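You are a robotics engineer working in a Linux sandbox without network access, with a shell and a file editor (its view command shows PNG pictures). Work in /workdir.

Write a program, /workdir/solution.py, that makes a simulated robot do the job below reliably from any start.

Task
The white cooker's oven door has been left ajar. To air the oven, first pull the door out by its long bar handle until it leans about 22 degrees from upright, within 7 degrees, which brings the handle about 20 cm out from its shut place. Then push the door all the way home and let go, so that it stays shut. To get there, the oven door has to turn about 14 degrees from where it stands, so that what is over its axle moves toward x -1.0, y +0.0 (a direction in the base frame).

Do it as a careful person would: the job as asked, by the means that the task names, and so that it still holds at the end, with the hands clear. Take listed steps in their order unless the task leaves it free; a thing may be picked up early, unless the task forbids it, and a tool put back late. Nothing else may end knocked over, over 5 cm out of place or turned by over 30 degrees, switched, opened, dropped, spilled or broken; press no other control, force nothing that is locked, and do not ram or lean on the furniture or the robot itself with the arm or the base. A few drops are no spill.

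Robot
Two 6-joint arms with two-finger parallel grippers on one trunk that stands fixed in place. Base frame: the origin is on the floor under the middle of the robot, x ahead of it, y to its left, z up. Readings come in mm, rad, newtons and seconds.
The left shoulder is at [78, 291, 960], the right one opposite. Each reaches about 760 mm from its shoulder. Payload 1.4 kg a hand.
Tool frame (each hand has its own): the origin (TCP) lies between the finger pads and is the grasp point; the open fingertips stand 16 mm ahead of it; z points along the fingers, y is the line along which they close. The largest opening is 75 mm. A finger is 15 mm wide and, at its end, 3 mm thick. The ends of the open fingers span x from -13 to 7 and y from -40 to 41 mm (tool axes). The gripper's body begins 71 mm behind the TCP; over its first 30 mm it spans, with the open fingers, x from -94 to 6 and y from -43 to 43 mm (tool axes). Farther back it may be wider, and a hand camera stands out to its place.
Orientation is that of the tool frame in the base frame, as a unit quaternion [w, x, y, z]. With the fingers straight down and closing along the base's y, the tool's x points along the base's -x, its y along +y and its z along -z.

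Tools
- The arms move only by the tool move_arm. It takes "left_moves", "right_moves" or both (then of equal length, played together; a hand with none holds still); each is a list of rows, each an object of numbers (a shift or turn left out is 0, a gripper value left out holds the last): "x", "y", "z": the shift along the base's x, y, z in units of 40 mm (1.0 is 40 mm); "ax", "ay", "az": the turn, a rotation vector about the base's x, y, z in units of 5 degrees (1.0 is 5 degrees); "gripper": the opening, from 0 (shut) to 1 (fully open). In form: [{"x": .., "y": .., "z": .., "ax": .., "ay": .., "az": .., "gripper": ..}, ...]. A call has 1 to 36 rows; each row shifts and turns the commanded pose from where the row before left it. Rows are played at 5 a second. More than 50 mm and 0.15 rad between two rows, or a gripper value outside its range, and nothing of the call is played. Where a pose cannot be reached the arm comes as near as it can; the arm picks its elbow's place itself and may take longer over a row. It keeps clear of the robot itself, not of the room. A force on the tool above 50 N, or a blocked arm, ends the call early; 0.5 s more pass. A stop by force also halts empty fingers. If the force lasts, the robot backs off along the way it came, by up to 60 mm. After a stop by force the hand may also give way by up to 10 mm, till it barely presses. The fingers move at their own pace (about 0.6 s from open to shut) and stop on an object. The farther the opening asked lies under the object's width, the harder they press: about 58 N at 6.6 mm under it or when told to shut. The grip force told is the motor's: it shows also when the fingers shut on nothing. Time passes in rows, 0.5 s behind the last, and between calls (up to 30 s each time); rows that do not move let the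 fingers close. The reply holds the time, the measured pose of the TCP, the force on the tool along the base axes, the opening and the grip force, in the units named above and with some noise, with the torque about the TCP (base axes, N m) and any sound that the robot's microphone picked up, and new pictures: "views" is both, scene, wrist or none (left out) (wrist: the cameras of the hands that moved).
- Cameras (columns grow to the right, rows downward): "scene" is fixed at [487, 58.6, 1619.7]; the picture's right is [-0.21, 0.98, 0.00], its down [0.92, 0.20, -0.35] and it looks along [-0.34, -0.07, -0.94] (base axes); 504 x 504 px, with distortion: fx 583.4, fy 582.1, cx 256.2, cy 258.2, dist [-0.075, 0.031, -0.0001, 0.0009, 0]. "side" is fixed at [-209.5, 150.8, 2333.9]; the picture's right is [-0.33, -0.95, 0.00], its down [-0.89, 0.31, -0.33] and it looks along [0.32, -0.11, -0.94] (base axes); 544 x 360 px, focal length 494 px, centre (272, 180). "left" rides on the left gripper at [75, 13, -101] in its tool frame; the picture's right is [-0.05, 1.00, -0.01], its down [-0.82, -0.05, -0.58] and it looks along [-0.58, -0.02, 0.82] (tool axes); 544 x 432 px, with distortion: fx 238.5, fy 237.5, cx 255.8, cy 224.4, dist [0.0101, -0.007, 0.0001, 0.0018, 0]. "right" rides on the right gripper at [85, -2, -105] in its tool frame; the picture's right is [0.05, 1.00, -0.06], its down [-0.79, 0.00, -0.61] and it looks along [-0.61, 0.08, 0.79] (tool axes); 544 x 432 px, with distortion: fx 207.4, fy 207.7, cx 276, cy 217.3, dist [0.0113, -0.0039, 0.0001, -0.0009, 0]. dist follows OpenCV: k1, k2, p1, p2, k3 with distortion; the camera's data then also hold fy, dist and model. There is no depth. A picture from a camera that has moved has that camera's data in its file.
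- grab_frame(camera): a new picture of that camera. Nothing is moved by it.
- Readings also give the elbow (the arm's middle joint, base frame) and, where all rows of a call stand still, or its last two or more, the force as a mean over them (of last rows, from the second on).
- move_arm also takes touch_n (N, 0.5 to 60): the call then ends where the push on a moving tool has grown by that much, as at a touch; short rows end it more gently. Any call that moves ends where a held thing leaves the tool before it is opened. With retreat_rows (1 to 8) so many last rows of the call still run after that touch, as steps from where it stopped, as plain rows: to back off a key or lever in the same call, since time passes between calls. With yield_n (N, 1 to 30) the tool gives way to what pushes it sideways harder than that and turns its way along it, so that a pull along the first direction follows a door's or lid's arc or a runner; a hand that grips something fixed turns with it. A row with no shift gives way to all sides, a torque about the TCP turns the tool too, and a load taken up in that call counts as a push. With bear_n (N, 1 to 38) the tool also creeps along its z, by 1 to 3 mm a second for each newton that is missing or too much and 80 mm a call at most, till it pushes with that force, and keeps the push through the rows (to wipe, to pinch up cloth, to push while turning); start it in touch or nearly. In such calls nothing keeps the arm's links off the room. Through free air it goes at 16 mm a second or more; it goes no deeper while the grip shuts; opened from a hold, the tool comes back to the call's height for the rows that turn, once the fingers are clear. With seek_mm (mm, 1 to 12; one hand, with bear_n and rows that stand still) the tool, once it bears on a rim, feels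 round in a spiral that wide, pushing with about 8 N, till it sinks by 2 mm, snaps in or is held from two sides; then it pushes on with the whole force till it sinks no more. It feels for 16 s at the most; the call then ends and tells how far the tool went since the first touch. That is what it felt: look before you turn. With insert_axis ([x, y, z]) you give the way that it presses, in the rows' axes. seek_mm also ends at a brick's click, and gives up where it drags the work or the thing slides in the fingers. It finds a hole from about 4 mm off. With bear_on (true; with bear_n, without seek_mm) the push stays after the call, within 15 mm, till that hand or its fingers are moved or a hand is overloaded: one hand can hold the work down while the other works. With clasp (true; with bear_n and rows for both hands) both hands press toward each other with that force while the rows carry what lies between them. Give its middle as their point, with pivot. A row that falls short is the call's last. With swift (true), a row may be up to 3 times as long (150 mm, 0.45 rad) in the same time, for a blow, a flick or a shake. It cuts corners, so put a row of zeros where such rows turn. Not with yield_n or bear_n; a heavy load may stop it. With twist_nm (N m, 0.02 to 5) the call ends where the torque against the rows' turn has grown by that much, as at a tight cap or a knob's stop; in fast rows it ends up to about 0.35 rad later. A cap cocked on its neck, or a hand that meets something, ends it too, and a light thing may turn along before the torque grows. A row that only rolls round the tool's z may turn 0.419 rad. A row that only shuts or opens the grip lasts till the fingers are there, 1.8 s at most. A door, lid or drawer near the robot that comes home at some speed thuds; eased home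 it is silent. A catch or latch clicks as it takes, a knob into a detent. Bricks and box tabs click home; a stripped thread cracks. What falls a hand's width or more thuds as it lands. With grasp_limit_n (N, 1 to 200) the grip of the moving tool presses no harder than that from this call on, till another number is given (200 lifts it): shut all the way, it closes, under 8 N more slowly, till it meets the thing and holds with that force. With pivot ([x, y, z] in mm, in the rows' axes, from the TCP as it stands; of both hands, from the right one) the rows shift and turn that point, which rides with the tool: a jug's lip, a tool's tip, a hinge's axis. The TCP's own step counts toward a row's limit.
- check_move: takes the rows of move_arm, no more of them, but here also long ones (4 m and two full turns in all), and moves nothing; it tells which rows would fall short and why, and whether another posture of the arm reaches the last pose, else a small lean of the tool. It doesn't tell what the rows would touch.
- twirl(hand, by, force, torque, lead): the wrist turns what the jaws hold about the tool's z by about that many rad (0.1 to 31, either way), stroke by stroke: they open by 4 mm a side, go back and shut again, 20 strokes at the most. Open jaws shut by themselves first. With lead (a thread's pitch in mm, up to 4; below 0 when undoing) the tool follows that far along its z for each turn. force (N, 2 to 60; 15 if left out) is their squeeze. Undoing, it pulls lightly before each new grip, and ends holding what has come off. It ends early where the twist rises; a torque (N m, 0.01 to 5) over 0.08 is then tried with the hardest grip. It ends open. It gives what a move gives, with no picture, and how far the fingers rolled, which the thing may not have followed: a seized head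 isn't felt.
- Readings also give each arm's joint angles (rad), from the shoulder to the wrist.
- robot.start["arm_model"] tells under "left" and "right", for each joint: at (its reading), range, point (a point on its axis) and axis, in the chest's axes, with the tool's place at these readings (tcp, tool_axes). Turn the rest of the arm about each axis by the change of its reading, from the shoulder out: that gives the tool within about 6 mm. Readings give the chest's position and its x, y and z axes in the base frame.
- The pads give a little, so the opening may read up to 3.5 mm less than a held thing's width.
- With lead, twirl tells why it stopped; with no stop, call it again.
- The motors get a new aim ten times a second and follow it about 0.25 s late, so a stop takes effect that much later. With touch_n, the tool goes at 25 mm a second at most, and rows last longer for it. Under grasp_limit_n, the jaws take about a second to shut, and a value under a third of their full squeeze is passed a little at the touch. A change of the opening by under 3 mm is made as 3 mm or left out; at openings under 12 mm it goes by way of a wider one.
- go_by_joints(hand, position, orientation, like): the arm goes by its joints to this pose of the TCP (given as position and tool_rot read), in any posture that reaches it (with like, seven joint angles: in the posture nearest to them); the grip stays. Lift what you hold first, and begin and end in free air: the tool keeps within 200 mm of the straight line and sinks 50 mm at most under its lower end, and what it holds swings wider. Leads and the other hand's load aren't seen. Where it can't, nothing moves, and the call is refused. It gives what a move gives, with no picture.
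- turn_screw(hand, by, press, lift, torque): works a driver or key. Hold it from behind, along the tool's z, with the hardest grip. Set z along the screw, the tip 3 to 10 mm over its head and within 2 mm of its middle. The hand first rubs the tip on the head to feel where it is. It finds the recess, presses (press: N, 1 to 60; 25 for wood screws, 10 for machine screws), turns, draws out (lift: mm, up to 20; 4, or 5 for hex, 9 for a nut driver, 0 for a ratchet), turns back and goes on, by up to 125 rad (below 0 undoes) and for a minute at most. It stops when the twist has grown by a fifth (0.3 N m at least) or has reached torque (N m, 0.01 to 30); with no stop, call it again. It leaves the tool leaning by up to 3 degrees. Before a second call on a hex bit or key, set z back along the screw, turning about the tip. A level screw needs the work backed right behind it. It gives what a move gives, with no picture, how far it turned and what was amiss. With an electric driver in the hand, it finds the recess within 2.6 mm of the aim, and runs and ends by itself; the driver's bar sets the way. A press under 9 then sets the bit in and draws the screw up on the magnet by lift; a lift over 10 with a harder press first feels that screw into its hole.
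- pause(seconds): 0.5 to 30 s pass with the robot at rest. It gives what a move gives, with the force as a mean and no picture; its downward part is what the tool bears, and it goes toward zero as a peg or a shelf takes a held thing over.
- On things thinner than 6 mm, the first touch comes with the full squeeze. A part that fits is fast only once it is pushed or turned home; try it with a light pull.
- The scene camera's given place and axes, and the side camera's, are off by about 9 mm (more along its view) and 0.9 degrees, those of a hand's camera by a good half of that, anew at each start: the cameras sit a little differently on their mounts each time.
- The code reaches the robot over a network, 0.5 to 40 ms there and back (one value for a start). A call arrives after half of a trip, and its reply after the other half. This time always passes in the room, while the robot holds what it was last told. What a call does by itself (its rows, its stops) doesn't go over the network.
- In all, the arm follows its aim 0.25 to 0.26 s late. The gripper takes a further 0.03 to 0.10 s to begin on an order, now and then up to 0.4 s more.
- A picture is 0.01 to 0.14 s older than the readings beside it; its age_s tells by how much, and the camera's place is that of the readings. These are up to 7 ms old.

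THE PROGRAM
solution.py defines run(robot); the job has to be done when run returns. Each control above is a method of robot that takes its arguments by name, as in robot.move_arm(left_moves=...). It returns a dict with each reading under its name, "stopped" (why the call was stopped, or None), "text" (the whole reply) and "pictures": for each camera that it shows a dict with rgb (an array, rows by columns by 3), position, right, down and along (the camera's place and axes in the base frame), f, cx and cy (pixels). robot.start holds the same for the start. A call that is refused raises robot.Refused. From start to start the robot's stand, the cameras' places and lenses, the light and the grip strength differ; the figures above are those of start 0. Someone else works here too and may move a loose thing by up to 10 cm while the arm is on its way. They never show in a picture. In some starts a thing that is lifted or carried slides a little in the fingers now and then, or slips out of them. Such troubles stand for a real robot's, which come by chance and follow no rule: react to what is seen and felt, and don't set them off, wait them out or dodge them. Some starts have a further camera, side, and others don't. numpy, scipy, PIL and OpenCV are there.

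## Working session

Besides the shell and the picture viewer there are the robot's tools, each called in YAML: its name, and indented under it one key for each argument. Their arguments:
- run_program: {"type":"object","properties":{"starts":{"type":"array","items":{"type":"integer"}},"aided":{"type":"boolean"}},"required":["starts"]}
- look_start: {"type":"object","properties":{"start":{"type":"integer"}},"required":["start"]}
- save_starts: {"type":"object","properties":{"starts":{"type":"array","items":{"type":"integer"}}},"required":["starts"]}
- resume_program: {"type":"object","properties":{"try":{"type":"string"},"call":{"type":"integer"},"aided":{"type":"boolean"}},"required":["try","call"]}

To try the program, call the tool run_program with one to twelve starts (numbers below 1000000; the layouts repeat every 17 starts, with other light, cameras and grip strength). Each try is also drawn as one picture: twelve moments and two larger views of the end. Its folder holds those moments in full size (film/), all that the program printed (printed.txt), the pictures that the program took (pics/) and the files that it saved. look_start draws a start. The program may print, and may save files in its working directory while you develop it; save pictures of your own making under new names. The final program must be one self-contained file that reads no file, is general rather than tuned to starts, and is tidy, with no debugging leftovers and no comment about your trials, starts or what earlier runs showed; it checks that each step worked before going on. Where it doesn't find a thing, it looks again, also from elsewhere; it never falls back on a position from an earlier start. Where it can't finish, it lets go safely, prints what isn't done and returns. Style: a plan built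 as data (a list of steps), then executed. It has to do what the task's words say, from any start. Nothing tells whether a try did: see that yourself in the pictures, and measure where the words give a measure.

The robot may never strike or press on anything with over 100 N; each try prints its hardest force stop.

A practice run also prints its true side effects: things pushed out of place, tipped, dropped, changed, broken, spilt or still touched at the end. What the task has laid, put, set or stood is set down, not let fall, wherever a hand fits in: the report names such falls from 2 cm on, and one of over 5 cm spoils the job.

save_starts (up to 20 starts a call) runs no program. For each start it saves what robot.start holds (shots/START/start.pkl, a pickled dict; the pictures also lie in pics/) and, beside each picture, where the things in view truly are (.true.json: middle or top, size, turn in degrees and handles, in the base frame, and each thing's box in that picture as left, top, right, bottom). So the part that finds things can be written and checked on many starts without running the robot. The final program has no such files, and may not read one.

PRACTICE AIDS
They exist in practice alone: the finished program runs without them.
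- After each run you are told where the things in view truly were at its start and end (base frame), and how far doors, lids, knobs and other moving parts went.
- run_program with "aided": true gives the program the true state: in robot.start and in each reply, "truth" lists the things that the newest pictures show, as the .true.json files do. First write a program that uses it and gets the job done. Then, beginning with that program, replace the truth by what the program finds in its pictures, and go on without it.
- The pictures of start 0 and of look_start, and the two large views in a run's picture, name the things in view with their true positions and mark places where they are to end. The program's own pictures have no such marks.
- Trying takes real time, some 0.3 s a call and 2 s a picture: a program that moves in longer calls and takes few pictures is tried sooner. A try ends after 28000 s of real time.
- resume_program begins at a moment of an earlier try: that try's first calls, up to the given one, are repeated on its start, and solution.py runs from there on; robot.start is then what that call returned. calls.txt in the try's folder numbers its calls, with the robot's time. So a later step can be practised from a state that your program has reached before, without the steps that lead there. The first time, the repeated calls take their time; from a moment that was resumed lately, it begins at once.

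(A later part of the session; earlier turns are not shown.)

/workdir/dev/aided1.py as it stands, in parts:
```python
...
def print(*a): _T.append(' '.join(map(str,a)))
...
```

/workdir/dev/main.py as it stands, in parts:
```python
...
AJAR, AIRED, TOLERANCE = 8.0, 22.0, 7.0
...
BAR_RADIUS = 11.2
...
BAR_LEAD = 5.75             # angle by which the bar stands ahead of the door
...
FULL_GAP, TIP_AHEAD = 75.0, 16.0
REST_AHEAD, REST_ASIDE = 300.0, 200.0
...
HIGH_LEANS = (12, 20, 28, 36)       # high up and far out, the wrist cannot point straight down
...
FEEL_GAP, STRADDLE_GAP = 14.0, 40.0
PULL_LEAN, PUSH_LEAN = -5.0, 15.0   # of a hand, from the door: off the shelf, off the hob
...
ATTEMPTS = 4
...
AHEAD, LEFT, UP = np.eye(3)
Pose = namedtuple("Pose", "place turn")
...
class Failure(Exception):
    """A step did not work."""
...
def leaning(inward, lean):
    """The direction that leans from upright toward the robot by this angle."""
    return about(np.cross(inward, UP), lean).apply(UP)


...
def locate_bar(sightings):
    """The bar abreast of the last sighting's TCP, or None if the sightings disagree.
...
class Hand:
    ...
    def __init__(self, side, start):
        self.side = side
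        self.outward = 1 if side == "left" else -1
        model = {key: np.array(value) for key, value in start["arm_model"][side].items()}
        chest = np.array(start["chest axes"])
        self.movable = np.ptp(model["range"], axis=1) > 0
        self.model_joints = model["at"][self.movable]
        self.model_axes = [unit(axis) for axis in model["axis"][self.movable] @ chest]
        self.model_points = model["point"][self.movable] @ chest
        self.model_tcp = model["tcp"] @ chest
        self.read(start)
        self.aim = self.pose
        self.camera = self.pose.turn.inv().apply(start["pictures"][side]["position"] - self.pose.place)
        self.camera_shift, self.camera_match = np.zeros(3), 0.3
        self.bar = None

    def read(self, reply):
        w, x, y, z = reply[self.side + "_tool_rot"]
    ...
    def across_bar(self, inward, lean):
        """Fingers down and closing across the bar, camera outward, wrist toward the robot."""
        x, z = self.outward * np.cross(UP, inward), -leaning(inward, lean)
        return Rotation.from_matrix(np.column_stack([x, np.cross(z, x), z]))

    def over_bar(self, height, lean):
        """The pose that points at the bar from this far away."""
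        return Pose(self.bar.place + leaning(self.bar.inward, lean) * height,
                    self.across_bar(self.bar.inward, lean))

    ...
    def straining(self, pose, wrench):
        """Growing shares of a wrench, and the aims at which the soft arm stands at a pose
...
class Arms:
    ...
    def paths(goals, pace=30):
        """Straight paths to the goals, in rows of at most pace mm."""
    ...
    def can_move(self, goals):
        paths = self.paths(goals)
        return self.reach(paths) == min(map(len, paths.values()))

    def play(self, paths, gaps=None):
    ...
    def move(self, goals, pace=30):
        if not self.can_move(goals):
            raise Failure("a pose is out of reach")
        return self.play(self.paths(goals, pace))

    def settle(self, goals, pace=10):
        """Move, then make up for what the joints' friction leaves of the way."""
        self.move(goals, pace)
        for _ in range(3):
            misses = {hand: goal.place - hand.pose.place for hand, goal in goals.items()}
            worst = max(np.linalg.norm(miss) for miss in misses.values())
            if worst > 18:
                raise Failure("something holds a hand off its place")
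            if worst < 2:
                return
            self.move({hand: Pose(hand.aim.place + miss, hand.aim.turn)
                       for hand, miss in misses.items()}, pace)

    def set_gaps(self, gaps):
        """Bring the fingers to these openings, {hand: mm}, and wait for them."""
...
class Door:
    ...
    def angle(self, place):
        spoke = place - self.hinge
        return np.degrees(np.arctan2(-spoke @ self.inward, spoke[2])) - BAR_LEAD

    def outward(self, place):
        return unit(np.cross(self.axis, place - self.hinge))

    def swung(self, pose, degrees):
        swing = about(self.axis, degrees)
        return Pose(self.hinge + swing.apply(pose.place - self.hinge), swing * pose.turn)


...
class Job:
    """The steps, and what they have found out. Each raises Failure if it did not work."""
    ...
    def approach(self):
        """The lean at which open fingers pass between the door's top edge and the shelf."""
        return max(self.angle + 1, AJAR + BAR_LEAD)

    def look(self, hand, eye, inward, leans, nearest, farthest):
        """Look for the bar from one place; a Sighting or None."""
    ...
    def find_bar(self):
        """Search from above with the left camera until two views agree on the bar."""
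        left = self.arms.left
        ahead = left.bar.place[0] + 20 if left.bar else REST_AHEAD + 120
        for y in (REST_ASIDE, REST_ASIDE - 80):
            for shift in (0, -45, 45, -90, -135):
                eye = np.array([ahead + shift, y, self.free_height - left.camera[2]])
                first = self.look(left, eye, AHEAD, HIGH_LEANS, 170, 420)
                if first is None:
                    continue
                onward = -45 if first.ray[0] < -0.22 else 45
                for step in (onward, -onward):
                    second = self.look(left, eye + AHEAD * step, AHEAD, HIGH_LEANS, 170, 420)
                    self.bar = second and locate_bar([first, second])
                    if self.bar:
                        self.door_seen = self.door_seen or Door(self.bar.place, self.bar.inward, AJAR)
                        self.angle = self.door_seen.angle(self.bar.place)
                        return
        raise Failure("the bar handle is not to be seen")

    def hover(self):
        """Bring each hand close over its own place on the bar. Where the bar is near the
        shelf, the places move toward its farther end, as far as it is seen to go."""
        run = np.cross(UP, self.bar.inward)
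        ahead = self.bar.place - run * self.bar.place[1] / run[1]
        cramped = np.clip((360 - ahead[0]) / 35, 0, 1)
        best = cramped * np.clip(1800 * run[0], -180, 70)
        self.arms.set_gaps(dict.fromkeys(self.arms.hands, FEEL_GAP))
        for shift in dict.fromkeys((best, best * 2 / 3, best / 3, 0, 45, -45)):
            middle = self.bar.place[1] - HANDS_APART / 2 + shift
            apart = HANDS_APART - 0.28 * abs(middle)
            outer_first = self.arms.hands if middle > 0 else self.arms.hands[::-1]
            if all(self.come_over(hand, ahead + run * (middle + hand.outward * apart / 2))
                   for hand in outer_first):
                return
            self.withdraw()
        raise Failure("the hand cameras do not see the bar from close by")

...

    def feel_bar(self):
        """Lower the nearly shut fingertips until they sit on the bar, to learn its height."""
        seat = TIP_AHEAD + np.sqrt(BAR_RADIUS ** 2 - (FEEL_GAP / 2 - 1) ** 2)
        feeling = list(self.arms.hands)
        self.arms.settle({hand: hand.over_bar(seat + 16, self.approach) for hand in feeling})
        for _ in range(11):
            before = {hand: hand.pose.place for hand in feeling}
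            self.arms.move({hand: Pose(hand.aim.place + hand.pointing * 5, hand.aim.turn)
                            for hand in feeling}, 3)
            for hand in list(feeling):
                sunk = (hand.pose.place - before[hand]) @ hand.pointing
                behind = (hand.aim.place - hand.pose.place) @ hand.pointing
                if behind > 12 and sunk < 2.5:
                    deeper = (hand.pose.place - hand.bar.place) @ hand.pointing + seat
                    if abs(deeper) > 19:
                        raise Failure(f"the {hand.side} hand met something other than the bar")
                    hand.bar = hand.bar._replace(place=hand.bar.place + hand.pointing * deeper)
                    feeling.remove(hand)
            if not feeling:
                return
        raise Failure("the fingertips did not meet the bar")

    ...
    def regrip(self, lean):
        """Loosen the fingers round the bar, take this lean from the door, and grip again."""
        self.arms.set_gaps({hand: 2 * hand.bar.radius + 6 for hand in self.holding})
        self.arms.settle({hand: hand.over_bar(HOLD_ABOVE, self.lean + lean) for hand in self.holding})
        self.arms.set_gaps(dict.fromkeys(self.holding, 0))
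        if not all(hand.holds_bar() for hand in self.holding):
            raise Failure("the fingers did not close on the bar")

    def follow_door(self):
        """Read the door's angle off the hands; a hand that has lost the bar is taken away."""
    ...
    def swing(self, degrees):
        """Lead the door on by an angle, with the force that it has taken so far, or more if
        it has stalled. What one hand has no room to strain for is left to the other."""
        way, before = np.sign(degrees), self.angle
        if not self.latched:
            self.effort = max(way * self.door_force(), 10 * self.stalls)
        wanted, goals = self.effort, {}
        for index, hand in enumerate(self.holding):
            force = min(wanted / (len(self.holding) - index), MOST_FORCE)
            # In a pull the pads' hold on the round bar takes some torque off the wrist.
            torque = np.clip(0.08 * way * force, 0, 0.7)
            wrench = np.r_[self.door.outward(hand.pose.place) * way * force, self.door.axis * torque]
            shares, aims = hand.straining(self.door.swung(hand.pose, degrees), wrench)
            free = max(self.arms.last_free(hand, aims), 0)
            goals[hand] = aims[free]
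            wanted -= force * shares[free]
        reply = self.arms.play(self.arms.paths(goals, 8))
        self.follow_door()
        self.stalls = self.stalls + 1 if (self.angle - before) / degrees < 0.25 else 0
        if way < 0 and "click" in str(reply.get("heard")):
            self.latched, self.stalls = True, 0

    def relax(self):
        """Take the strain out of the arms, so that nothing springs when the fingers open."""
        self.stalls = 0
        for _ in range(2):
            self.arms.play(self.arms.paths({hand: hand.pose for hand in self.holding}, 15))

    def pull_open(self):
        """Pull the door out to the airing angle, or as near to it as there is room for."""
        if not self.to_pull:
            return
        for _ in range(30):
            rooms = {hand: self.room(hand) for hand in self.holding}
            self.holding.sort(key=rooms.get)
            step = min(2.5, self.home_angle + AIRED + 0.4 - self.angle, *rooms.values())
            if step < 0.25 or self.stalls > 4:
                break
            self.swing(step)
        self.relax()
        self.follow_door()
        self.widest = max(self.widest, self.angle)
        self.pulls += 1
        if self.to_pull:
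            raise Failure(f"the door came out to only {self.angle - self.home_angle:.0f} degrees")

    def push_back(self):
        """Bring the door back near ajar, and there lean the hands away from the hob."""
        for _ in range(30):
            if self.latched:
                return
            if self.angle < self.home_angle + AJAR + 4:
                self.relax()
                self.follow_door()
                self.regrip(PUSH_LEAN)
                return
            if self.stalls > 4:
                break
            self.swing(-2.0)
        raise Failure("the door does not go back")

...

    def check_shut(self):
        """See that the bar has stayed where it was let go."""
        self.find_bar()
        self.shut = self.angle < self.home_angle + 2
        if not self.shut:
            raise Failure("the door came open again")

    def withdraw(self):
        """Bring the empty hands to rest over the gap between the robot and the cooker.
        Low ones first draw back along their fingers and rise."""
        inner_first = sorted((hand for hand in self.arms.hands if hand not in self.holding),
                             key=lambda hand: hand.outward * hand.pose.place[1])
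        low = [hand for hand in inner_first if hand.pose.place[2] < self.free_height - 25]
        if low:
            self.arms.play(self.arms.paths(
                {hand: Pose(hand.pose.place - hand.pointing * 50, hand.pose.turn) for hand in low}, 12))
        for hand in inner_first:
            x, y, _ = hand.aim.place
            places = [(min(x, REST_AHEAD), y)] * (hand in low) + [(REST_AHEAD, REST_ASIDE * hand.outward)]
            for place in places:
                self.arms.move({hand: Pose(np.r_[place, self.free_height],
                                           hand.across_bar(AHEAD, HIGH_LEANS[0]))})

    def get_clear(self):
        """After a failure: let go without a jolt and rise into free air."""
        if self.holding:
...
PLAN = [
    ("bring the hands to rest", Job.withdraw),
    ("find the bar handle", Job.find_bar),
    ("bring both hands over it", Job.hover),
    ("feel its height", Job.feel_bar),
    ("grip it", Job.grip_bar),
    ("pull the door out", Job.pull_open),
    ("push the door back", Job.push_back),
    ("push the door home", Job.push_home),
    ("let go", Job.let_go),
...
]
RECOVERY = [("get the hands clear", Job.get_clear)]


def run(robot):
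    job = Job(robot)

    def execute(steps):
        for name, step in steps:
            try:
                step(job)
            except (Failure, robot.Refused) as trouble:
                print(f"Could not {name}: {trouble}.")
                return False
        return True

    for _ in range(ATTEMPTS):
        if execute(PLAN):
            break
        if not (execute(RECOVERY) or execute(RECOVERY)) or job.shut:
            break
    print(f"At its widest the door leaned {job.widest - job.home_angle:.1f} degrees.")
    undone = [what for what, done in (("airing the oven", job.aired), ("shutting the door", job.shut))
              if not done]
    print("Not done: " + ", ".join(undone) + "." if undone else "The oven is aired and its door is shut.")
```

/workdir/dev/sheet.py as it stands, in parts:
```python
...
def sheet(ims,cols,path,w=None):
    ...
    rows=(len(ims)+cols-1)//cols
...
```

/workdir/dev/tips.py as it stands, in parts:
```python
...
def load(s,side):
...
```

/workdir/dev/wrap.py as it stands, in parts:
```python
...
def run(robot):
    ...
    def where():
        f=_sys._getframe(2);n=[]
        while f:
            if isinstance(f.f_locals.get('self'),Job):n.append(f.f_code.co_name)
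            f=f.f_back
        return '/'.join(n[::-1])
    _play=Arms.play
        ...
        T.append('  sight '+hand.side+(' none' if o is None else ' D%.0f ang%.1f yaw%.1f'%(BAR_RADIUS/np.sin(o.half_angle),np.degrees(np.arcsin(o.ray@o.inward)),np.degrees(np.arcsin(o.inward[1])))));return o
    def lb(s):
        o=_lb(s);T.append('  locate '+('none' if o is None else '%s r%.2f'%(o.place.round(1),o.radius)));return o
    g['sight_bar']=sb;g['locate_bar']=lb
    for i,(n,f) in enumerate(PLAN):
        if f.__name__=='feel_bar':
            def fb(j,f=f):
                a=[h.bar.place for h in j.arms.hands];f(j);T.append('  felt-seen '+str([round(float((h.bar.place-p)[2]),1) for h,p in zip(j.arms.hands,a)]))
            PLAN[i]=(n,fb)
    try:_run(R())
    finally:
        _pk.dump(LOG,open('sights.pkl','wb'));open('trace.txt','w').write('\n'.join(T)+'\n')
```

```bash
cd /workdir && f(){ awk '/get_clear/{c=1} c' runs/012_start$1/trace.txt; }; echo == 9; f 9 | grep -v withdraw | cut -c1-190 | head -34; echo == 8; grep -n "push_home" runs/012_start8/trace.txt | cut -c1-200; tail -42 runs/012_start8/trace.txt | cut -c1-170
```

```text
== 9
get_clear/relax t44 est20.6 F2 true20.3 | l [232 178 760] e[0 0 0] ln19 g21.2 F[-1 -2 0] | r [259 -103 765] e[0 0 0] ln19 g21.4 F[-1 0 0] 
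get_clear/relax t45 est20.6 F-0 true20.3 | l [232 178 760] e[0 0 0] ln19 g21.2 F[-2 -2 1] | r [258 -103 765] e[0 0 0] ln19 g21.4 F[1 0 0] 
get_clear/let_go t46 true20.3 | l [230 182 760] e[-2 3 0] ln18 g40.0 F[0 -1 -2] | r [259 -104 765] e[0 0 0] ln19 g40.4 F[0 0 -2] 
find_bar/look t56 true20.3 | l [270 200 951] e[1 0 0] ln11 g40.0 F[3 -1 0] 
  sight left D300 ang-7.1 yaw6.2
find_bar/look t57 true20.3 | l [310 205 950] e[-4 5 0] ln11 g40.0 F[-3 2 -1] 
  sight left D310 ang-14.4 yaw6.3
  locate [227.1 195.7 754.7] r11.20
hover t58 true20.3 | l [311 205 950] e[-3 5 -1] ln11 g14.0 F[-2 0 -1] | r [300 -201 958] e[0 -1 7] ln12 g14.4 F[2 3 0] 
hover/<genexpr>/come_over/close_in/look t59 true20.3 | r [272 -260 912] e[-1 0 8] ln12 g14.4 F[2 4 2] 
  sight right none
hover/<genexpr>/come_over/close_in/look t60 true20.3 | r [240 -263 899] e[0 0 8] ln12 g14.4 F[4 1 3] 
  sight right none
hover/<genexpr>/come_over/close_in/look t61 true20.3 | r [293 -258 918] e[-4 -1 5] ln12 g14.4 F[-4 0 -2] 
  sight right none
hover/<genexpr>/come_over/close_in/look t66 true20.3 | r [267 -208 911] e[-1 0 7] ln12 g14.4 F[3 4 2] 
  sight right none
hover/<genexpr>/come_over/close_in/look t67 true20.3 | r [234 -212 898] e[-1 0 6] ln11 g14.4 F[2 1 1] 
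  sight right none
hover/<genexpr>/come_over/close_in/look t68 true20.3 | r [287 -208 918] e[-3 -2 5] ln12 g14.4 F[-5 -2 -3] 
  sight right none
hover/<genexpr>/come_over/close_in/look t73 true20.3 | r [260 -156 912] e[-2 1 8] ln12 g14.4 F[1 -1 3] 
  sight right none
hover/<genexpr>/come_over/close_in/look t74 true20.3 | r [228 -161 897] e[-1 0 5] ln11 g14.4 F[4 5 0] 
  sight right none
hover/<genexpr>/come_over/close_in/look t76 true20.3 | r [282 -156 918] e[-3 -1 6] ln12 g14.4 F[-4 -2 -3] 
  sight right none
hover/<genexpr>/come_over/close_in/look t81 true20.3 | l [231 190 910] e[0 2 1] ln10 g14.0 F[4 -3 1] 
  sight left none
hover/<genexpr>/come_over/close_in/look t82 true20.3 | l [198 187 898] e[-1 2 1] ln10 g14.0 F[3 0 2] 
  sight left none
hover/<genexpr>/come_over/close_in/look t83 true20.3 | l [253 195 917] e[-2 4 -2] ln11 g14.0 F[-5 2 -3] 
  sight left none
hover/<genexpr>/come_over/close_in/look t88 true20.3 | l [226 228 910] e[-1 2 0] ln10 g14.0 F[5 -2 1] 
== 8
109:push_home/swing t107 est7.2 F-25 true7.2 | l [413 259 870] e[-6 2 -2] ln21 g22.7 F[-10 -1 -1] | r [406 -7 876] e[-5 -2 -2] ln20 g22.7 F[-11 -10 -4] 
110:push_home/swing t110 est4.0 F-22 true4.2 | l [445 259 880] e[-63 12 -57] ln23 g22.7 F[-2 -1 -6] | r [437 -9 884] e[-48 -4 -37] ln21 g22.7 F[-8 -4 -3] 
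111:push_home/swing t111 est0.6 F-21 true0.6 | l [479 258 886] e[-49 9 -51] ln26 g22.7 F[-8 1 -8] | r [472 -10 890] e[-38 -1 -34] ln22 g22.7 F[-3 0 -4] click
112:push_home/swing t113 est-0.2 F-45 true-0.0 | l [487 258 886] e[-72 10 -58] ln23 g22.7 F[-13 -1 1] | r [480 -12 889] e[-65 1 -39] ln20 g22.7 F[-11 1 -4] 
113:push_home/swing t114 est-0.2 F-52 true-0.0 | l [487 259 884] e[-80 9 -56] ln19 g22.8 F[-27 1 -3] | r [481 -12 888] e[-73 3 -37] ln17 g22.8 F[-20 -4 -4] 
114:push_home/relax t116 est0.1 F7 true-0.0 | l [484 258 883] e[-4 -1 -1] ln18 g22.7 F[1 -2 2] | r [477 -9 888] e[-4 2 0] ln16 g22.7 F[-3 -1 0] 
115:push_home/relax t117 est0.2 F7 true-0.0 | l [484 258 883] e[0 0 0] ln18 g22.7 F[-1 -1 1] | r [476 -8 888] e[-1 1 0] ln16 g22.7 F[-5 -3 -2] 
192:push_home/swing t179 est-0.0 F-42 true-0.0 | l [484 202 878] e[-13 3 -3] ln19 g22.5 F[-12 0 2] | r [478 -83 879] e[-13 -2 -3] ln19 g22.8 F[-11 -7 0] 
193:push_home/swing t184 est-0.6 F-85 true-0.0 | l [490 204 879] e[-121 14 -101] ln17 g22.5 F[-30 2 -1] | r [484 -86 880] e[-113 -2 -81] ln17 g22.7 F[-28 -2 -1] 
194:push_home/swing t184 est-0.6 F-92 true-0.0 | l [491 204 878] e[-129 13 -99] ln13 g22.4 F[-38 2 0] | r [484 -86 879] e[-120 1 -78] ln13 g22.5 F[-30 -4 0] 
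195:push_home/swing t186 est-0.6 F-93 true-0.0 | l [490 204 876] e[-134 12 -93] ln8 g22.3 F[-31 1 0] | r [484 -86 878] e[-124 2 -73] ln9 g22.5 F[-34 -4 -2] 
196:push_home/swing t186 est-0.6 F-62 true-0.0 | l [490 204 874] e[-138 11 -85] ln4 g22.1 F[-34 5 -1] | r [485 -86 877] e[-126 3 -67] ln5 g22.5 F[-38 -8 -3] 
197:push_home/swing t187 est-0.5 F-140 true-0.0 | l [490 204 872] e[-141 10 -75] ln-1 g22.0 F[-34 3 -1] | r [484 -86 876] e[-128 4 -57] ln1 g22.3 F[-31 -3 -2] 
198:  short push_home/swing ['right'] 0/36 ['joint 4 at its end (1 is at the shoulder)']
  sight left D235 ang-4.4 yaw-2.3
  locate none
find_bar/look t210 true0.0 | l [440 202 1019] e[7 2 1] ln14 g39.9 F[6 -2 4] 
  sight left none
  short find_bar/look ['left'] 3/5 ['joint 4 at its end (1 is at the shoulder)']
  short find_bar/look ['left'] 4/5 ['joint 4 at its end (1 is at the shoulder)']
find_bar/look t212 true0.0 | l [600 199 1034] e[6 -1 9] ln31 g39.9 F[-11 3 -6] 
  sight left none
find_bar/look t214 true0.0 | l [443 202 1021] e[10 2 3] ln14 g39.9 F[1 0 -1] 
  sight left none
find_bar/look t215 true0.0 | l [395 203 1021] e[8 3 3] ln14 g39.9 F[6 -3 4] 
  sight left none
  short find_bar/look ['left'] 4/6 ['joint 4 at its end (1 is at the shoulder)']
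find_bar/look t217 true0.0 | l [546 122 1028] e[10 2 7] ln24 g39.9 F[-6 3 -3] 
  sight left D229 ang-4.8 yaw-2.5
  short find_bar/look ['left'] 0/2 ['joint 4 at its end (1 is at the shoulder)']
  short find_bar/look ['left'] 0/2 ['joint 4 at its end (1 is at the shoulder)']
  short find_bar/look ['left'] 0/2 ['joint 4 at its end (1 is at the shoulder)']
find_bar/look t218 true0.0 | l [609 121 1045] e[4 1 13] ln38 g39.9 F[-2 0 0] 
  sight left none
find_bar/look t220 true0.0 | l [486 124 1018] e[8 4 0] ln14 g39.9 F[-4 3 -3] 
  sight left D183 ang4.8 yaw-2.7
  locate none
find_bar/look t221 true0.0 | l [486 124 1018] e[8 4 0] ln14 g39.9 F[1 0 -2] 
  sight left D184 ang5.0 yaw-2.6
  short find_bar/look ['left'] 0/2 ['joint 4 at its end (1 is at the shoulder)']
find_bar/look t222 true0.0 | l [544 118 1028] e[8 -2 8] ln24 g39.9 F[0 0 -1] 
  sight left D232 ang-5.0 yaw-2.3
  locate none
find_bar/look t223 true0.0 | l [442 124 1019] e[9 4 1] ln13 g39.9 F[4 -2 2] 
  sight left none
  short find_bar/look ['left'] 1/5 ['joint 4 at its end (1 is at the shoulder)']
  short find_bar/look ['left'] 2/5 ['joint 4 at its end (1 is at the shoulder)']
  short find_bar/look ['left'] 4/6 ["the arm can't take that pose from this posture"]
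find_bar/look t225 true0.0 | l [612 120 1037] e[6 0 6] ln38 g39.9 F[-8 4 -2] 
  sight left none
find_bar/look t227 true0.0 | l [442 122 1021] e[9 2 3] ln14 g39.9 F[7 -4 4] 
  sight left none
find_bar/look t228 true0.0 | l [395 121 1020] e[7 1 3] ln13 g39.9 F[6 -5 4] 
  sight left none
get_clear/withdraw t230 true0.0 | l [308 201 1017] e[8 1 5] ln14 g39.9 F[3 -4 4] 
get_clear/withdraw t230 true0.0 | r [303 -200 1013] e[3 0 1] ln13 g40.3 F[1 2 2] 
```

```bash
cd /workdir && f(){ awk '/get_clear/{c=1} c' runs/012_start$1/trace.txt; }; f 11 | grep -v withdraw | cut -c1-190 | sed -n 36,52p; echo; head -44 runs/012_start11/trace.txt | cut -c1-170; cat dev/sheet.py; python3 - <<'E'
import pickle,sys
sys.path.insert(0,'dev')
from sheet import sheet
L=pickle.load(open('runs/012_start9/sights.pkl','rb'))
print([(i,l[2][0],int(l[3][0]),int(l[3][1]),l[-1]) for i,l in enumerate(L)][:26])
L8=pickle.load(open('runs/012_start8/sights.pkl','rb'))
k=[i for i,l in enumerate(L8) if l[3][0]>590]
print([(i,int(L8[i][3][0]),L8[i][-1]) for i in k])
bad=[i for i in k if not L8[i][-1]]
sheet([L[i][1]['rgb'] for i in (7,14,17,19)]+[L8[i][1]['rgb'] for i in bad[:2]],3,'/tmp/s.png',480)
E
```

```text
feel_bar t79 true22.3 | l [254 128 838] e[2 -2 2] ln23 g14.4 F[2 -1 1] | r [271 -160 824] e[-1 1 2] ln23 g14.4 F[2 0 3] 
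feel_bar t79 true22.3 | l [252 129 834] e[2 -3 1] ln23 g14.4 F[3 -1 2] | r [272 -161 821] e[-1 2 2] ln23 g14.4 F[0 0 3] 
feel_bar t80 true22.3 | l [254 129 830] e[1 -3 2] ln23 g14.4 F[-1 1 1] | r [274 -160 819] e[-1 2 4] ln23 g14.4 F[-3 0 5] 
feel_bar t82 true22.3 | l [254 128 826] e[0 -4 2] ln23 g14.4 F[0 -1 2] | r [279 -159 822] e[2 3 12] ln25 g14.1 F[-6 3 14] 
feel_bar t83 true22.3 | l [257 129 821] e[0 -4 2] ln23 g14.4 F[-1 0 2] | r [280 -159 822] e[1 2 16] ln25 g14.4 F[-11 -1 20] 
feel_bar t84 true22.3 | l [259 129 818] e[0 -4 4] ln23 g14.4 F[-1 0 3] 
feel_bar t85 true22.3 | l [260 128 817] e[0 -5 8] ln23 g14.4 F[-3 0 7] 
feel_bar t86 true22.3 | l [260 128 817] e[-2 -5 12] ln23 g14.7 F[-7 0 15] 
feel_bar t87 true22.3 | l [260 128 817] e[-4 -5 16] ln23 g14.7 F[-11 1 20] 
  felt-seen [-3.5, 11.4]
grip_bar t88 true22.4 | l [265 132 800] e[0 -1 0] ln23 g39.7 F[1 -3 0] | r [289 -157 827] e[10 5 21] ln27 g40.0 F[-8 0 20] 
grip_bar t89 true22.4 | l [270 131 797] e[1 0 1] ln23 g39.7 F[-2 2 1] | r [288 -158 824] e[6 2 26] ln27 g40.0 F[-13 -2 30] 
find_bar/look t98 true22.4 | l [305 199 991] e[2 -1 -3] ln12 g39.7 F[-3 0 -2] 
  sight left D294 ang-8.5 yaw5.1
find_bar/look t100 true22.4 | l [346 200 994] e[-1 0 0] ln12 g39.7 F[-4 1 -3] 
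  sight left D309 ang-16.5 yaw5.7
  locate [255.7 191.2 800.6] r11.14

cal [(array([ 3.4, -0. ,  3. ]), np.float32(0.67)), (array([-7.1,  4.5, 10.1]), np.float32(0.54))]
withdraw t4 true8.0 | r [299 -200 991] e[-1 0 1] ln12 g74.9 F[1 2 1] 
withdraw t7 true8.0 | l [300 200 990] e[0 0 0] ln11 g74.9 F[2 -2 2] 
find_bar/look t8 true8.0 | l [430 200 996] e[-1 0 2] ln12 g74.9 F[-7 1 -3] 
  sight left D252 ang-9.4 yaw5.2
find_bar/look t10 true8.0 | l [475 199 997] e[-2 -1 3] ln12 g74.9 F[-8 2 -4] 
  sight left D259 ang-19.0 yaw5.9
  locate [388.3 190.1 848. ] r11.22
hover t12 true8.0 | l [476 198 997] e[-1 -2 3] ln12 g13.8 F[-2 0 0] | r [299 -200 991] e[-1 0 1] ln12 g14.1 F[0 0 1] 
hover/<genexpr>/come_over/close_in/look t12 true8.0 | l [448 188 999] e[2 -1 -3] ln11 g13.8 F[4 -1 1] 
  sight left D255 ang-11.4 yaw5.1
  locate [386.1 182.1 848.8] r11.20
hover/<genexpr>/come_over t14 true8.0 | l [354 178 994] e[3 -1 -1] ln13 g13.8 F[4 -1 3] 
hover/<genexpr>/come_over/close_in/look t15 true8.0 | l [382 183 910] e[-3 1 2] ln-0 g13.8 F[-4 2 0] 
  sight left D165 ang-0.8 yaw4.0
  locate [387.6 183.5 846.3] r11.24
hover/<genexpr>/come_over/close_in/look t17 true8.0 | r [474 -92 1010] e[2 1 3] ln13 g14.1 F[-9 -6 -8] 
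  sight right D253 ang-7.3 yaw8.0
  locate [427.6 -98.6 852.7] r11.20
hover/<genexpr>/come_over t18 true8.0 | r [392 -104 997] e[0 0 -2] ln13 g14.1 F[6 4 3] 
hover/<genexpr>/come_over/close_in/look t20 true8.0 | r [425 -100 921] e[0 -1 3] ln1 g14.1 F[-8 -5 -2] 
  sight right D176 ang-6.1 yaw7.5
  locate [ 413.  -101.2  831.3] r11.99
feel_bar t21 true8.0 | l [378 182 886] e[0 -1 -1] ln13 g13.8 F[4 -2 0] | r [403 -102 870] e[0 0 -2] ln13 g14.1 F[4 3 0] 
feel_bar t22 true8.0 | l [380 182 884] e[1 -1 3] ln14 g13.8 F[2 0 2] | r [403 -103 870] e[-1 -1 3] ln13 g14.1 F[1 1 2] 
feel_bar t23 true8.0 | l [381 181 882] e[1 -2 5] ln14 g13.8 F[0 0 1] | r [404 -103 869] e[-2 -1 7] ln13 g14.1 F[2 2 4] 
feel_bar t24 true8.0 | l [382 181 877] e[1 -2 5] ln14 g13.8 F[0 0 1] | r [404 -104 869] e[-3 -2 12] ln14 g13.8 F[2 2 7] 
feel_bar t25 true8.0 | l [384 180 871] e[2 -3 4] ln14 g13.8 F[-1 1 1] 
feel_bar t26 true8.0 | l [384 180 868] e[1 -3 6] ln14 g13.8 F[-1 -1 3] 
feel_bar t27 true8.0 | l [384 181 868] e[0 -3 11] ln14 g13.8 F[-2 0 6] 
feel_bar t28 true8.0 | l [385 181 868] e[-2 -3 15] ln14 g13.8 F[-2 -1 9] 
  felt-seen [-3.5, 12.8]
grip_bar t30 true8.0 | l [386 180 856] e[0 -3 4] ln14 g40.0 F[1 -1 2] | r [408 -101 864] e[1 1 7] ln14 g40.0 F[1 0 2] 
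grip_bar t31 true8.0 | l [389 181 850] e[1 -2 4] ln14 g40.0 F[-1 -1 1] | r [409 -100 853] e[0 1 6] ln14 g40.0 F[-3 -2 1] 
grip_bar t31 true8.0 | l [388 182 846] e[1 -3 4] ln14 g40.0 F[-1 0 2] | r [409 -102 846] e[0 1 5] ln14 g40.0 F[0 1 2] 
grip_bar/regrip t32 true8.0 | l [388 183 845] e[1 -3 4] ln14 g28.8 F[-1 0 1] | r [409 -101 846] e[0 1 4] ln14 g30.1 F[0 1 1] 
grip_bar/regrip t33 true8.0 | l [387 183 847] e[-2 -1 2] ln3 g28.8 F[-7 3 0] | r [409 -101 849] e[-1 0 2] ln4 g30.1 F[-5 -3 0] 
grip_bar/regrip t34 true8.0 | l [388 184 845] e[-2 0 1] ln3 g28.8 F[-4 1 0] | r [410 -102 848] e[-1 0 3] ln4 g30.1 F[-2 -1 0] 
grip_bar/regrip t35 true8.0 | l [388 184 846] e[-2 0 1] ln3 g22.4 F[-3 2 1] | r [412 -101 848] e[1 1 3] ln4 g22.4 F[-4 -2 0] 
pull_open/swing t37 est8.7 F24 true8.6 | l [381 182 843] e[17 0 4] ln8 g22.4 F[7 0 0] | r [404 -99 848] e[16 4 6] ln10 g22.4 F[9 4 2] 
pull_open/swing t39 est12.3 F25 true11.9 | l [348 180 834] e[54 -14 12] ln8 g22.4 F[8 0 4] | r [370 -101 837] e[50 23 14] ln10 g22.4 F[8 4 4] 
pull_open/swing t41 est16.4 F18 true16.1 | l [311 178 821] e[49 -19 9] ln8 g22.4 F[7 -2 2] | r [330 -105 823] e[46 26 13] ln10 g22.4 F[7 3 2] 
pull_open/swing t42 est19.3 F17 true19.0 | l [287 175 810] e[34 -13 8] ln10 g22.4 F[5 -2 1] | r [304 -107 812] e[31 17 12] ln12 g22.4 F[6 4 2] 
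pull_open/swing t44 est22.1 F16 true21.8 | l [263 173 798] e[30 -13 8] ln12 g22.4 F[4 -2 3] | r [277 -109 800] e[27 17 11] ln14 g22.4 F[5 2 4] 
import pickle,sys,numpy as np,cv2
def sheet(ims,cols,path,w=None):
    h=max(i.shape[0] for i in ims); W=max(i.shape[1] for i in ims)
    rows=(len(ims)+cols-1)//cols
    S=np.zeros((rows*h,cols*W,3),np.uint8)
    for k,i in enumerate(ims):
        S[k//cols*h:k//cols*h+i.shape[0],k%cols*W:k%cols*W+i.shape[1]]=i
    if w: S=cv2.resize(S,(w,int(S.shape[0]*w/S.shape[1])),interpolation=cv2.INTER_AREA)
    cv2.imwrite(path,S[:,:,::-1])
if __name__=='__main__':
  for cam in ['scene','left','right','side']:
    ims=[]
    for s in range(20):
        d=pickle.load(open(f'shots/{s}/start.pkl','rb'))
        if cam in d['pictures']:
            im=d['pictures'][cam]['rgb'].copy()
            cv2.putText(im,str(s),(5,25),0,1,(255,255,0),2)
            ims.append(im)
            p=d['pictures'][cam]
            print(cam,s,im.shape,p['position'],p['along'],p['f'],p['cx'],p['cy'], d.get(cam+'_position'),d.get(cam+'_tool_rot'))
    sheet(ims,5,f'dev/sheet_{cam}.png',2000)
[(0, 'l', 434, 199, True), (1, 'l', 392, 200, True), (2, 'l', 400, 194, True), (3, 'l', 339, 189, True), (4, 'r', 422, -89, True), (5, 'r', 359, -98, True), (6, 'l', 270, 200, True), (7, 'l', 309, 204, True), (8, 'r', 272, -259, False), (9, 'r', 240, -262, False), (10, 'r', 292, -258, False), (11, 'r', 266, -208, False), (12, 'r', 233, -212, False), (13, 'r', 287, -207, False), (14, 'r', 259, -156, False), (15, 'r', 227, -161, False), (16, 'r', 281, -155, False), (17, 'l', 230, 190, False), (18, 'l', 198, 187, False), (19, 'l', 252, 194, False), (20, 'l', 226, 228, False), (21, 'l', 193, 225, False), (22, 'l', 247, 233, False), (23, 'l', 234, 150, False), (24, 'l', 202, 147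, False), (25, 'l', 257, 154, False)]
[(21, 598, False), (26, 599, False), (30, 609, False), (35, 611, False)]
```

View /tmp/s.png

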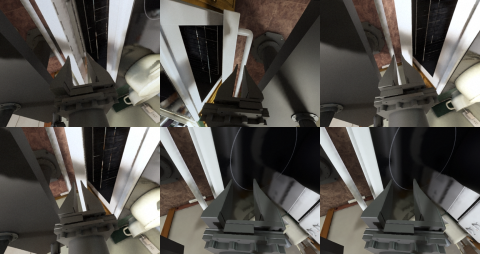

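```bash
cd /workdir && python3 - <<'E'
s=open('dev/main.py').read()
def rep(a,b):
    global s
    assert s.count(a)==1,(s.count(a),a)
    s=s.replace(a,b)
def method(name,new):
    global s
    i=s.index('    def %s(self'%name)
    import re
    m=re.search(r'\n\n(    def |    @|\n)',s[i:])
    s=s[:i]+new.strip('\n')+s[i+m.start():]
# stalls keep their pose
rep('''        self.bar = None

    def read''','''        self.bar = self.lead = None

    def read''')
rep('''            shares, aims = hand.straining(self.door.swung(hand.pose, degrees), wrench)
''','''            if not self.stalls:
                hand.lead = self.door.swung(hand.pose, degrees)
            shares, aims = hand.straining(hand.lead, wrench)
''')
rep('''        """Lead the door on by an angle, with the force that it has taken so far, or more if
        it has stalled. What one hand has no room to strain for is left to the other."""''','''        """Lead the door on by an angle with the force that it has taken so far; after a stall,
        try the same step harder. What one hand has no room to strain for is left to the other."""''')
rep('''    def outward(self, place):''','''    def bar_at(self, angle):
        return self.hinge + leaning(self.inward, angle + BAR_LEAD) * self.radius

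    def outward(self, place):''')
method('settle','''
    def settle(self, goals, pace=10):
        """Move, then make up for what the joints' friction leaves of the way."""
        self.move(goals, pace)
        for _ in range(3):
            misses = {hand: goal.place - hand.pose.place for hand, goal in goals.items()}
            if max(map(np.linalg.norm, misses.values())) > 18:
                raise Failure("something holds a hand off its place")
            nudges = {hand: Pose(hand.aim.place + miss, hand.aim.turn)
                      for hand, miss in misses.items() if np.linalg.norm(miss) > 2}
            if not (nudges and self.can_move(nudges)):
                return
            self.play(self.paths(nudges, pace))
''')
rep('''onward = -45 if first.ray[0] < -0.22 else 45''','''onward = -35 if first.ray[0] < -0.17 else 35''')
rep('''        ahead = self.bar.place - run * self.bar.place[1] / run[1]
        cramped = np.clip((360 - ahead[0]) / 35, 0, 1)
''','''        ahead = self.bar.place - run * self.bar.place[1] / run[1]
        cramped = np.clip((358 - self.door_seen.bar_at(AJAR) @ self.bar.inward) / 35, 0, 1)
''')
rep('return max(self.angle + 1, AJAR + BAR_LEAD)','return max(self.angle + 3, AJAR + 9)')
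method('feel_bar','''
    def feel_bar(self):
        """Lower the nearly shut fingertips until they sit on the bar, to learn its height."""
        seat = TIP_AHEAD + np.sqrt(BAR_RADIUS ** 2 - (FEEL_GAP / 2 - 1) ** 2)
        seats = {hand: hand.over_bar(seat, self.approach) for hand in self.arms.hands}
        self.arms.settle({hand: Pose(place + UP * 24, turn) for hand, (place, turn) in seats.items()})
        for _ in range(13):
            heights = {hand: hand.pose.place[2] for hand in seats}
            self.arms.move({hand: Pose(hand.aim.place - UP * 5, hand.aim.turn) for hand in seats}, 3)
            for hand, before in heights.items():
                height = hand.pose.place[2]
                error = height - seats[hand].place[2]
                if error < -20:
                    raise Failure(f"the {hand.side} fingertips missed the bar")
                if height - hand.aim.place[2] > 12 and before - height < 2.5:
                    hand.bar = hand.bar._replace(place=hand.bar.place + UP * error)
                    del seats[hand]
            if not seats:
                return
        raise Failure("the fingertips did not come to rest on the bar")
''')
method('check_shut','''
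    def check_shut(self):
        """See that the bar has stayed where the door was pushed to."""
        left = self.arms.left
        x, y, _ = self.door_seen.bar_at(self.home_angle)
        for beyond in (25, 40, 10, -15, -45):
            eye = np.array([x + beyond, y, self.free_height - left.camera[2]])
            seen = self.look(left, eye, AHEAD, HIGH_LEANS, 170, 420)
            bar = seen and locate_bar([seen])
            if bar:
                self.shut = self.door_seen.angle(bar.place) < self.home_angle + 2
                if not self.shut:
                    raise Failure("the door came open again")
                return
        raise Failure("the bar handle is not to be seen")
''')
method('withdraw','''
    def withdraw(self):
        """Bring the empty hands to rest over the gap between the robot and the cooker.
        Low ones first draw back along their fingers and rise."""
        inner_first = sorted((hand for hand in self.arms.hands if hand not in self.holding),
                             key=lambda hand: hand.outward * hand.pose.place[1])
        for hand in inner_first:
            turn = hand.across_bar(AHEAD, HIGH_LEANS[0])
            if hand.pose.place[2] < self.free_height - 25:
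                off = hand.pose.place - hand.pointing * 50 + LEFT * hand.outward * 10
                up = np.array([min(off[0], REST_AHEAD), off[1] + hand.outward * 30, self.free_height])
                self.arms.play(self.arms.paths({hand: Pose(off, hand.pose.turn)}, 12))
                self.arms.play(self.arms.paths({hand: Pose(up, turn)}))
                if hand.pose.place[2] < self.free_height - 25:
                    raise Failure(f"the {hand.side} hand does not rise")
            rest = np.array([REST_AHEAD, REST_ASIDE * hand.outward, self.free_height])
            self.arms.move({hand: Pose(rest, turn)})
''')
method('get_clear','''
    def ease_back(self):
        """Bring a door that is held back near ajar, where there is room round the bar."""
        if not self.holding:
            return
        self.relax()
        for _ in range(30):
            if self.latched or self.angle < self.home_angle + AJAR + 4:
                self.relax()
                return
            if self.stalls > 4:
                break
            self.swing(-2.0)
        self.relax()
        raise Failure("the door does not go back")

    def reset_aims(self):
        """Rows that fell short leave the aims in doubt; in free air they are where the hands are."""
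        for hand in self.arms.hands:
            hand.aim = hand.pose
''')
# move ease_back before push_home, replace push_back
i=s.index('    def ease_back');j=s.index('    def reset_aims')
eb=s[i:j];s=s[:i]+s[j:]
method('push_back',eb+'''    def lean_away(self):
        """Take a hold at which the hands stay clear of the hob as the door shuts."""
        if not self.latched:
            self.regrip(PUSH_LEAN)
''')
rep('''            self.arms.play(self.arms.paths({hand: hand.pose for hand in self.holding}, 15))
''','''            self.arms.play(self.arms.paths({hand: hand.pose for hand in self.holding}, 15))
        self.follow_door()
''')
s=s.replace('''        self.relax()
        self.follow_door()
''','''        self.relax()
''')
rep('''    ("push the door back", Job.push_back),
''','''    ("ease the door back", Job.ease_back),
    ("lean the hands away from the hob", Job.lean_away),
''')
rep('''RECOVERY = [("get the hands clear", Job.get_clear)]
''','''RECOVERY = [
    ("ease the door back", Job.ease_back),
    ("let go", Job.let_go),
    ("take the hands away", Job.withdraw),
    ("begin anew", Job.reset_aims),
]
''')
i=s.index('def run(robot)')
s=s[:i]+'''def run(robot):
    job = Job(robot)

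    def works(name, step):
        try:
            step(job)
        except (Failure, robot.Refused) as trouble:
            print(f"Could not {name}: {trouble}.")
            return False
        return True

    for _ in range(ATTEMPTS):
        if all(works(*step) for step in PLAN):
            break
        for step in RECOVERY:
            works(*step)
        if job.shut:
            break
    print(f"At its widest the door leaned {job.widest - job.home_angle:.1f} degrees.")
    undone = [what for what, done in (("airing the oven", job.aired), ("shutting the door", job.shut))
              if not done]
    print("Not done: " + ", ".join(undone) + "." if undone else "The oven is aired and its door is shut.")
'''
open('dev/main.py','w').write(s)
w=open('dev/wrap.py').read()
w=w.replace("""            PLAN[i]=(n,fb)
""","""            PLAN[i]=(n,fb)
        if f.__name__=='grip_bar':
            def gb(j,f=f):
                felt={h.side:h.bar.place for h in j.arms.hands};f(j)
                for h in j.arms.hands: FIT.append((h.side,[tuple(x) for x in SG[h.side]],felt[h.side],h.bar.place,h.gap,h.camera_shift,h.camera_match))
                T.append('  grip-felt '+str([((h.bar.place-felt[h.side])@h.bar.inward).round(1).item() for h in j.arms.hands]))
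            PLAN[i]=(n,gb)
""").replace("LOG=[];","LOG=[];FIT=[];SG={};").replace("o=_lb(s);","o=_lb(s);SG[LOG[-1][2]]=s;").replace("_pk.dump(LOG,","_pk.dump(FIT,open('fit.pkl','wb'));_pk.dump(LOG,").replace("n[::-1])","n[::-1]).replace('<genexpr>/','')")
open('dev/wrap.py','w').write(w)
E
cat dev/main.py dev/wrap.py > solution.py; python3 -c "import solution"; sed -n '/^class Job/,$p' dev/main.py | sed -n '120,235p'
```

```text
            if not seats:
                return
        raise Failure("the fingertips did not come to rest on the bar")

    def grip_bar(self):
        """Straddle the bar, leaning clear of the door's top edge, and take hold."""
        hands = self.arms.hands
        self.arms.set_gaps(dict.fromkeys(hands, STRADDLE_GAP))
        self.arms.settle({hand: hand.over_bar(HOLD_ABOVE, self.approach) for hand in hands})
        self.holding = list(hands)
        self.regrip(PULL_LEAN)
        left, right = (hand.pose.place for hand in hands)
        self.door = self.door or Door((left + right) / 2, unit(np.cross(left - right, UP)), self.angle)
        self.latched = False
        self.follow_door()

    def regrip(self, lean):
        """Loosen the fingers round the bar, take this lean from the door, and grip again."""
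        self.arms.set_gaps({hand: 2 * hand.bar.radius + 6 for hand in self.holding})
        self.arms.settle({hand: hand.over_bar(HOLD_ABOVE, self.lean + lean) for hand in self.holding})
        self.arms.set_gaps(dict.fromkeys(self.holding, 0))
        if not all(hand.holds_bar() for hand in self.holding):
            raise Failure("the fingers did not close on the bar")

    def follow_door(self):
        """Read the door's angle off the hands; a hand that has lost the bar is taken away."""
        for hand in [hand for hand in self.holding if not hand.holds_bar()]:
            print(f"The {hand.side} hand lost the bar.")
            self.holding.remove(hand)
            self.withdraw()
        if not self.holding:
            raise Failure("the bar slipped out of the fingers")
        for hand in self.holding:
            hand.bar = hand.bar._replace(place=hand.pose.place + hand.pointing * HOLD_ABOVE)
        self.angle = np.mean([self.door.angle(hand.pose.place) for hand in self.holding])

    def room(self, hand):
        """Degrees that the door may open before this hand comes too near the robot."""
        step = np.degrees(FINEST_ROW / self.door.radius)
        free = self.arms.last_free(hand, [self.door.swung(hand.pose, step * i) for i in range(14)])
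        return step * free - np.degrees(SHELF_CLEARANCE / self.door.radius)

    def door_force(self):
        """What the hands together pull the door out with; a push is below zero."""
        spin = self.door.axis * 1000 / self.door.radius
        return sum(hand.force_along(np.r_[self.door.outward(hand.pose.place), spin])
                   for hand in self.holding)

    def swing(self, degrees):
        """Lead the door on by an angle with the force that it has taken so far; after a stall,
        try the same step harder. What one hand has no room to strain for is left to the other."""
        way, before = np.sign(degrees), self.angle
        if not self.latched:
            self.effort = max(way * self.door_force(), 10 * self.stalls)
        wanted, goals = self.effort, {}
        for index, hand in enumerate(self.holding):
            force = min(wanted / (len(self.holding) - index), MOST_FORCE)
            # In a pull the pads' hold on the round bar takes some torque off the wrist.
            torque = np.clip(0.08 * way * force, 0, 0.7)
            wrench = np.r_[self.door.outward(hand.pose.place) * way * force, self.door.axis * torque]
            if not self.stalls:
                hand.lead = self.door.swung(hand.pose, degrees)
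            shares, aims = hand.straining(hand.lead, wrench)
            free = max(self.arms.last_free(hand, aims), 0)
            goals[hand] = aims[free]
            wanted -= force * shares[free]
        reply = self.arms.play(self.arms.paths(goals, 8))
        self.follow_door()
        self.stalls = self.stalls + 1 if (self.angle - before) / degrees < 0.25 else 0
        if way < 0 and "click" in str(reply.get("heard")):
            self.latched, self.stalls = True, 0

    def relax(self):
        """Take the strain out of the arms, so that nothing springs when the fingers open."""
        self.stalls = 0
        for _ in range(2):
            self.arms.play(self.arms.paths({hand: hand.pose for hand in self.holding}, 15))
        self.follow_door()

    def pull_open(self):
        """Pull the door out to the airing angle, or as near to it as there is room for."""
        if not self.to_pull:
            return
        for _ in range(30):
            rooms = {hand: self.room(hand) for hand in self.holding}
            self.holding.sort(key=rooms.get)
            step = min(2.5, self.home_angle + AIRED + 0.4 - self.angle, *rooms.values())
            if step < 0.25 or self.stalls > 4:
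                break
            self.swing(step)
        self.relax()
        self.widest = max(self.widest, self.angle)
        self.pulls += 1
        if self.to_pull:
            raise Failure(f"the door came out to only {self.angle - self.home_angle:.0f} degrees")

    def ease_back(self):
        """Bring a door that is held back near ajar, where there is room round the bar."""
        if not self.holding:
            return
        self.relax()
        for _ in range(30):
            if self.latched or self.angle < self.home_angle + AJAR + 4:
                self.relax()
                return
            if self.stalls > 4:
                break
            self.swing(-2.0)
        self.relax()
        raise Failure("the door does not go back")

    def lean_away(self):
        """Take a hold at which the hands stay clear of the hob as the door shuts."""
        if not self.latched:
            self.regrip(PUSH_LEAN)
```

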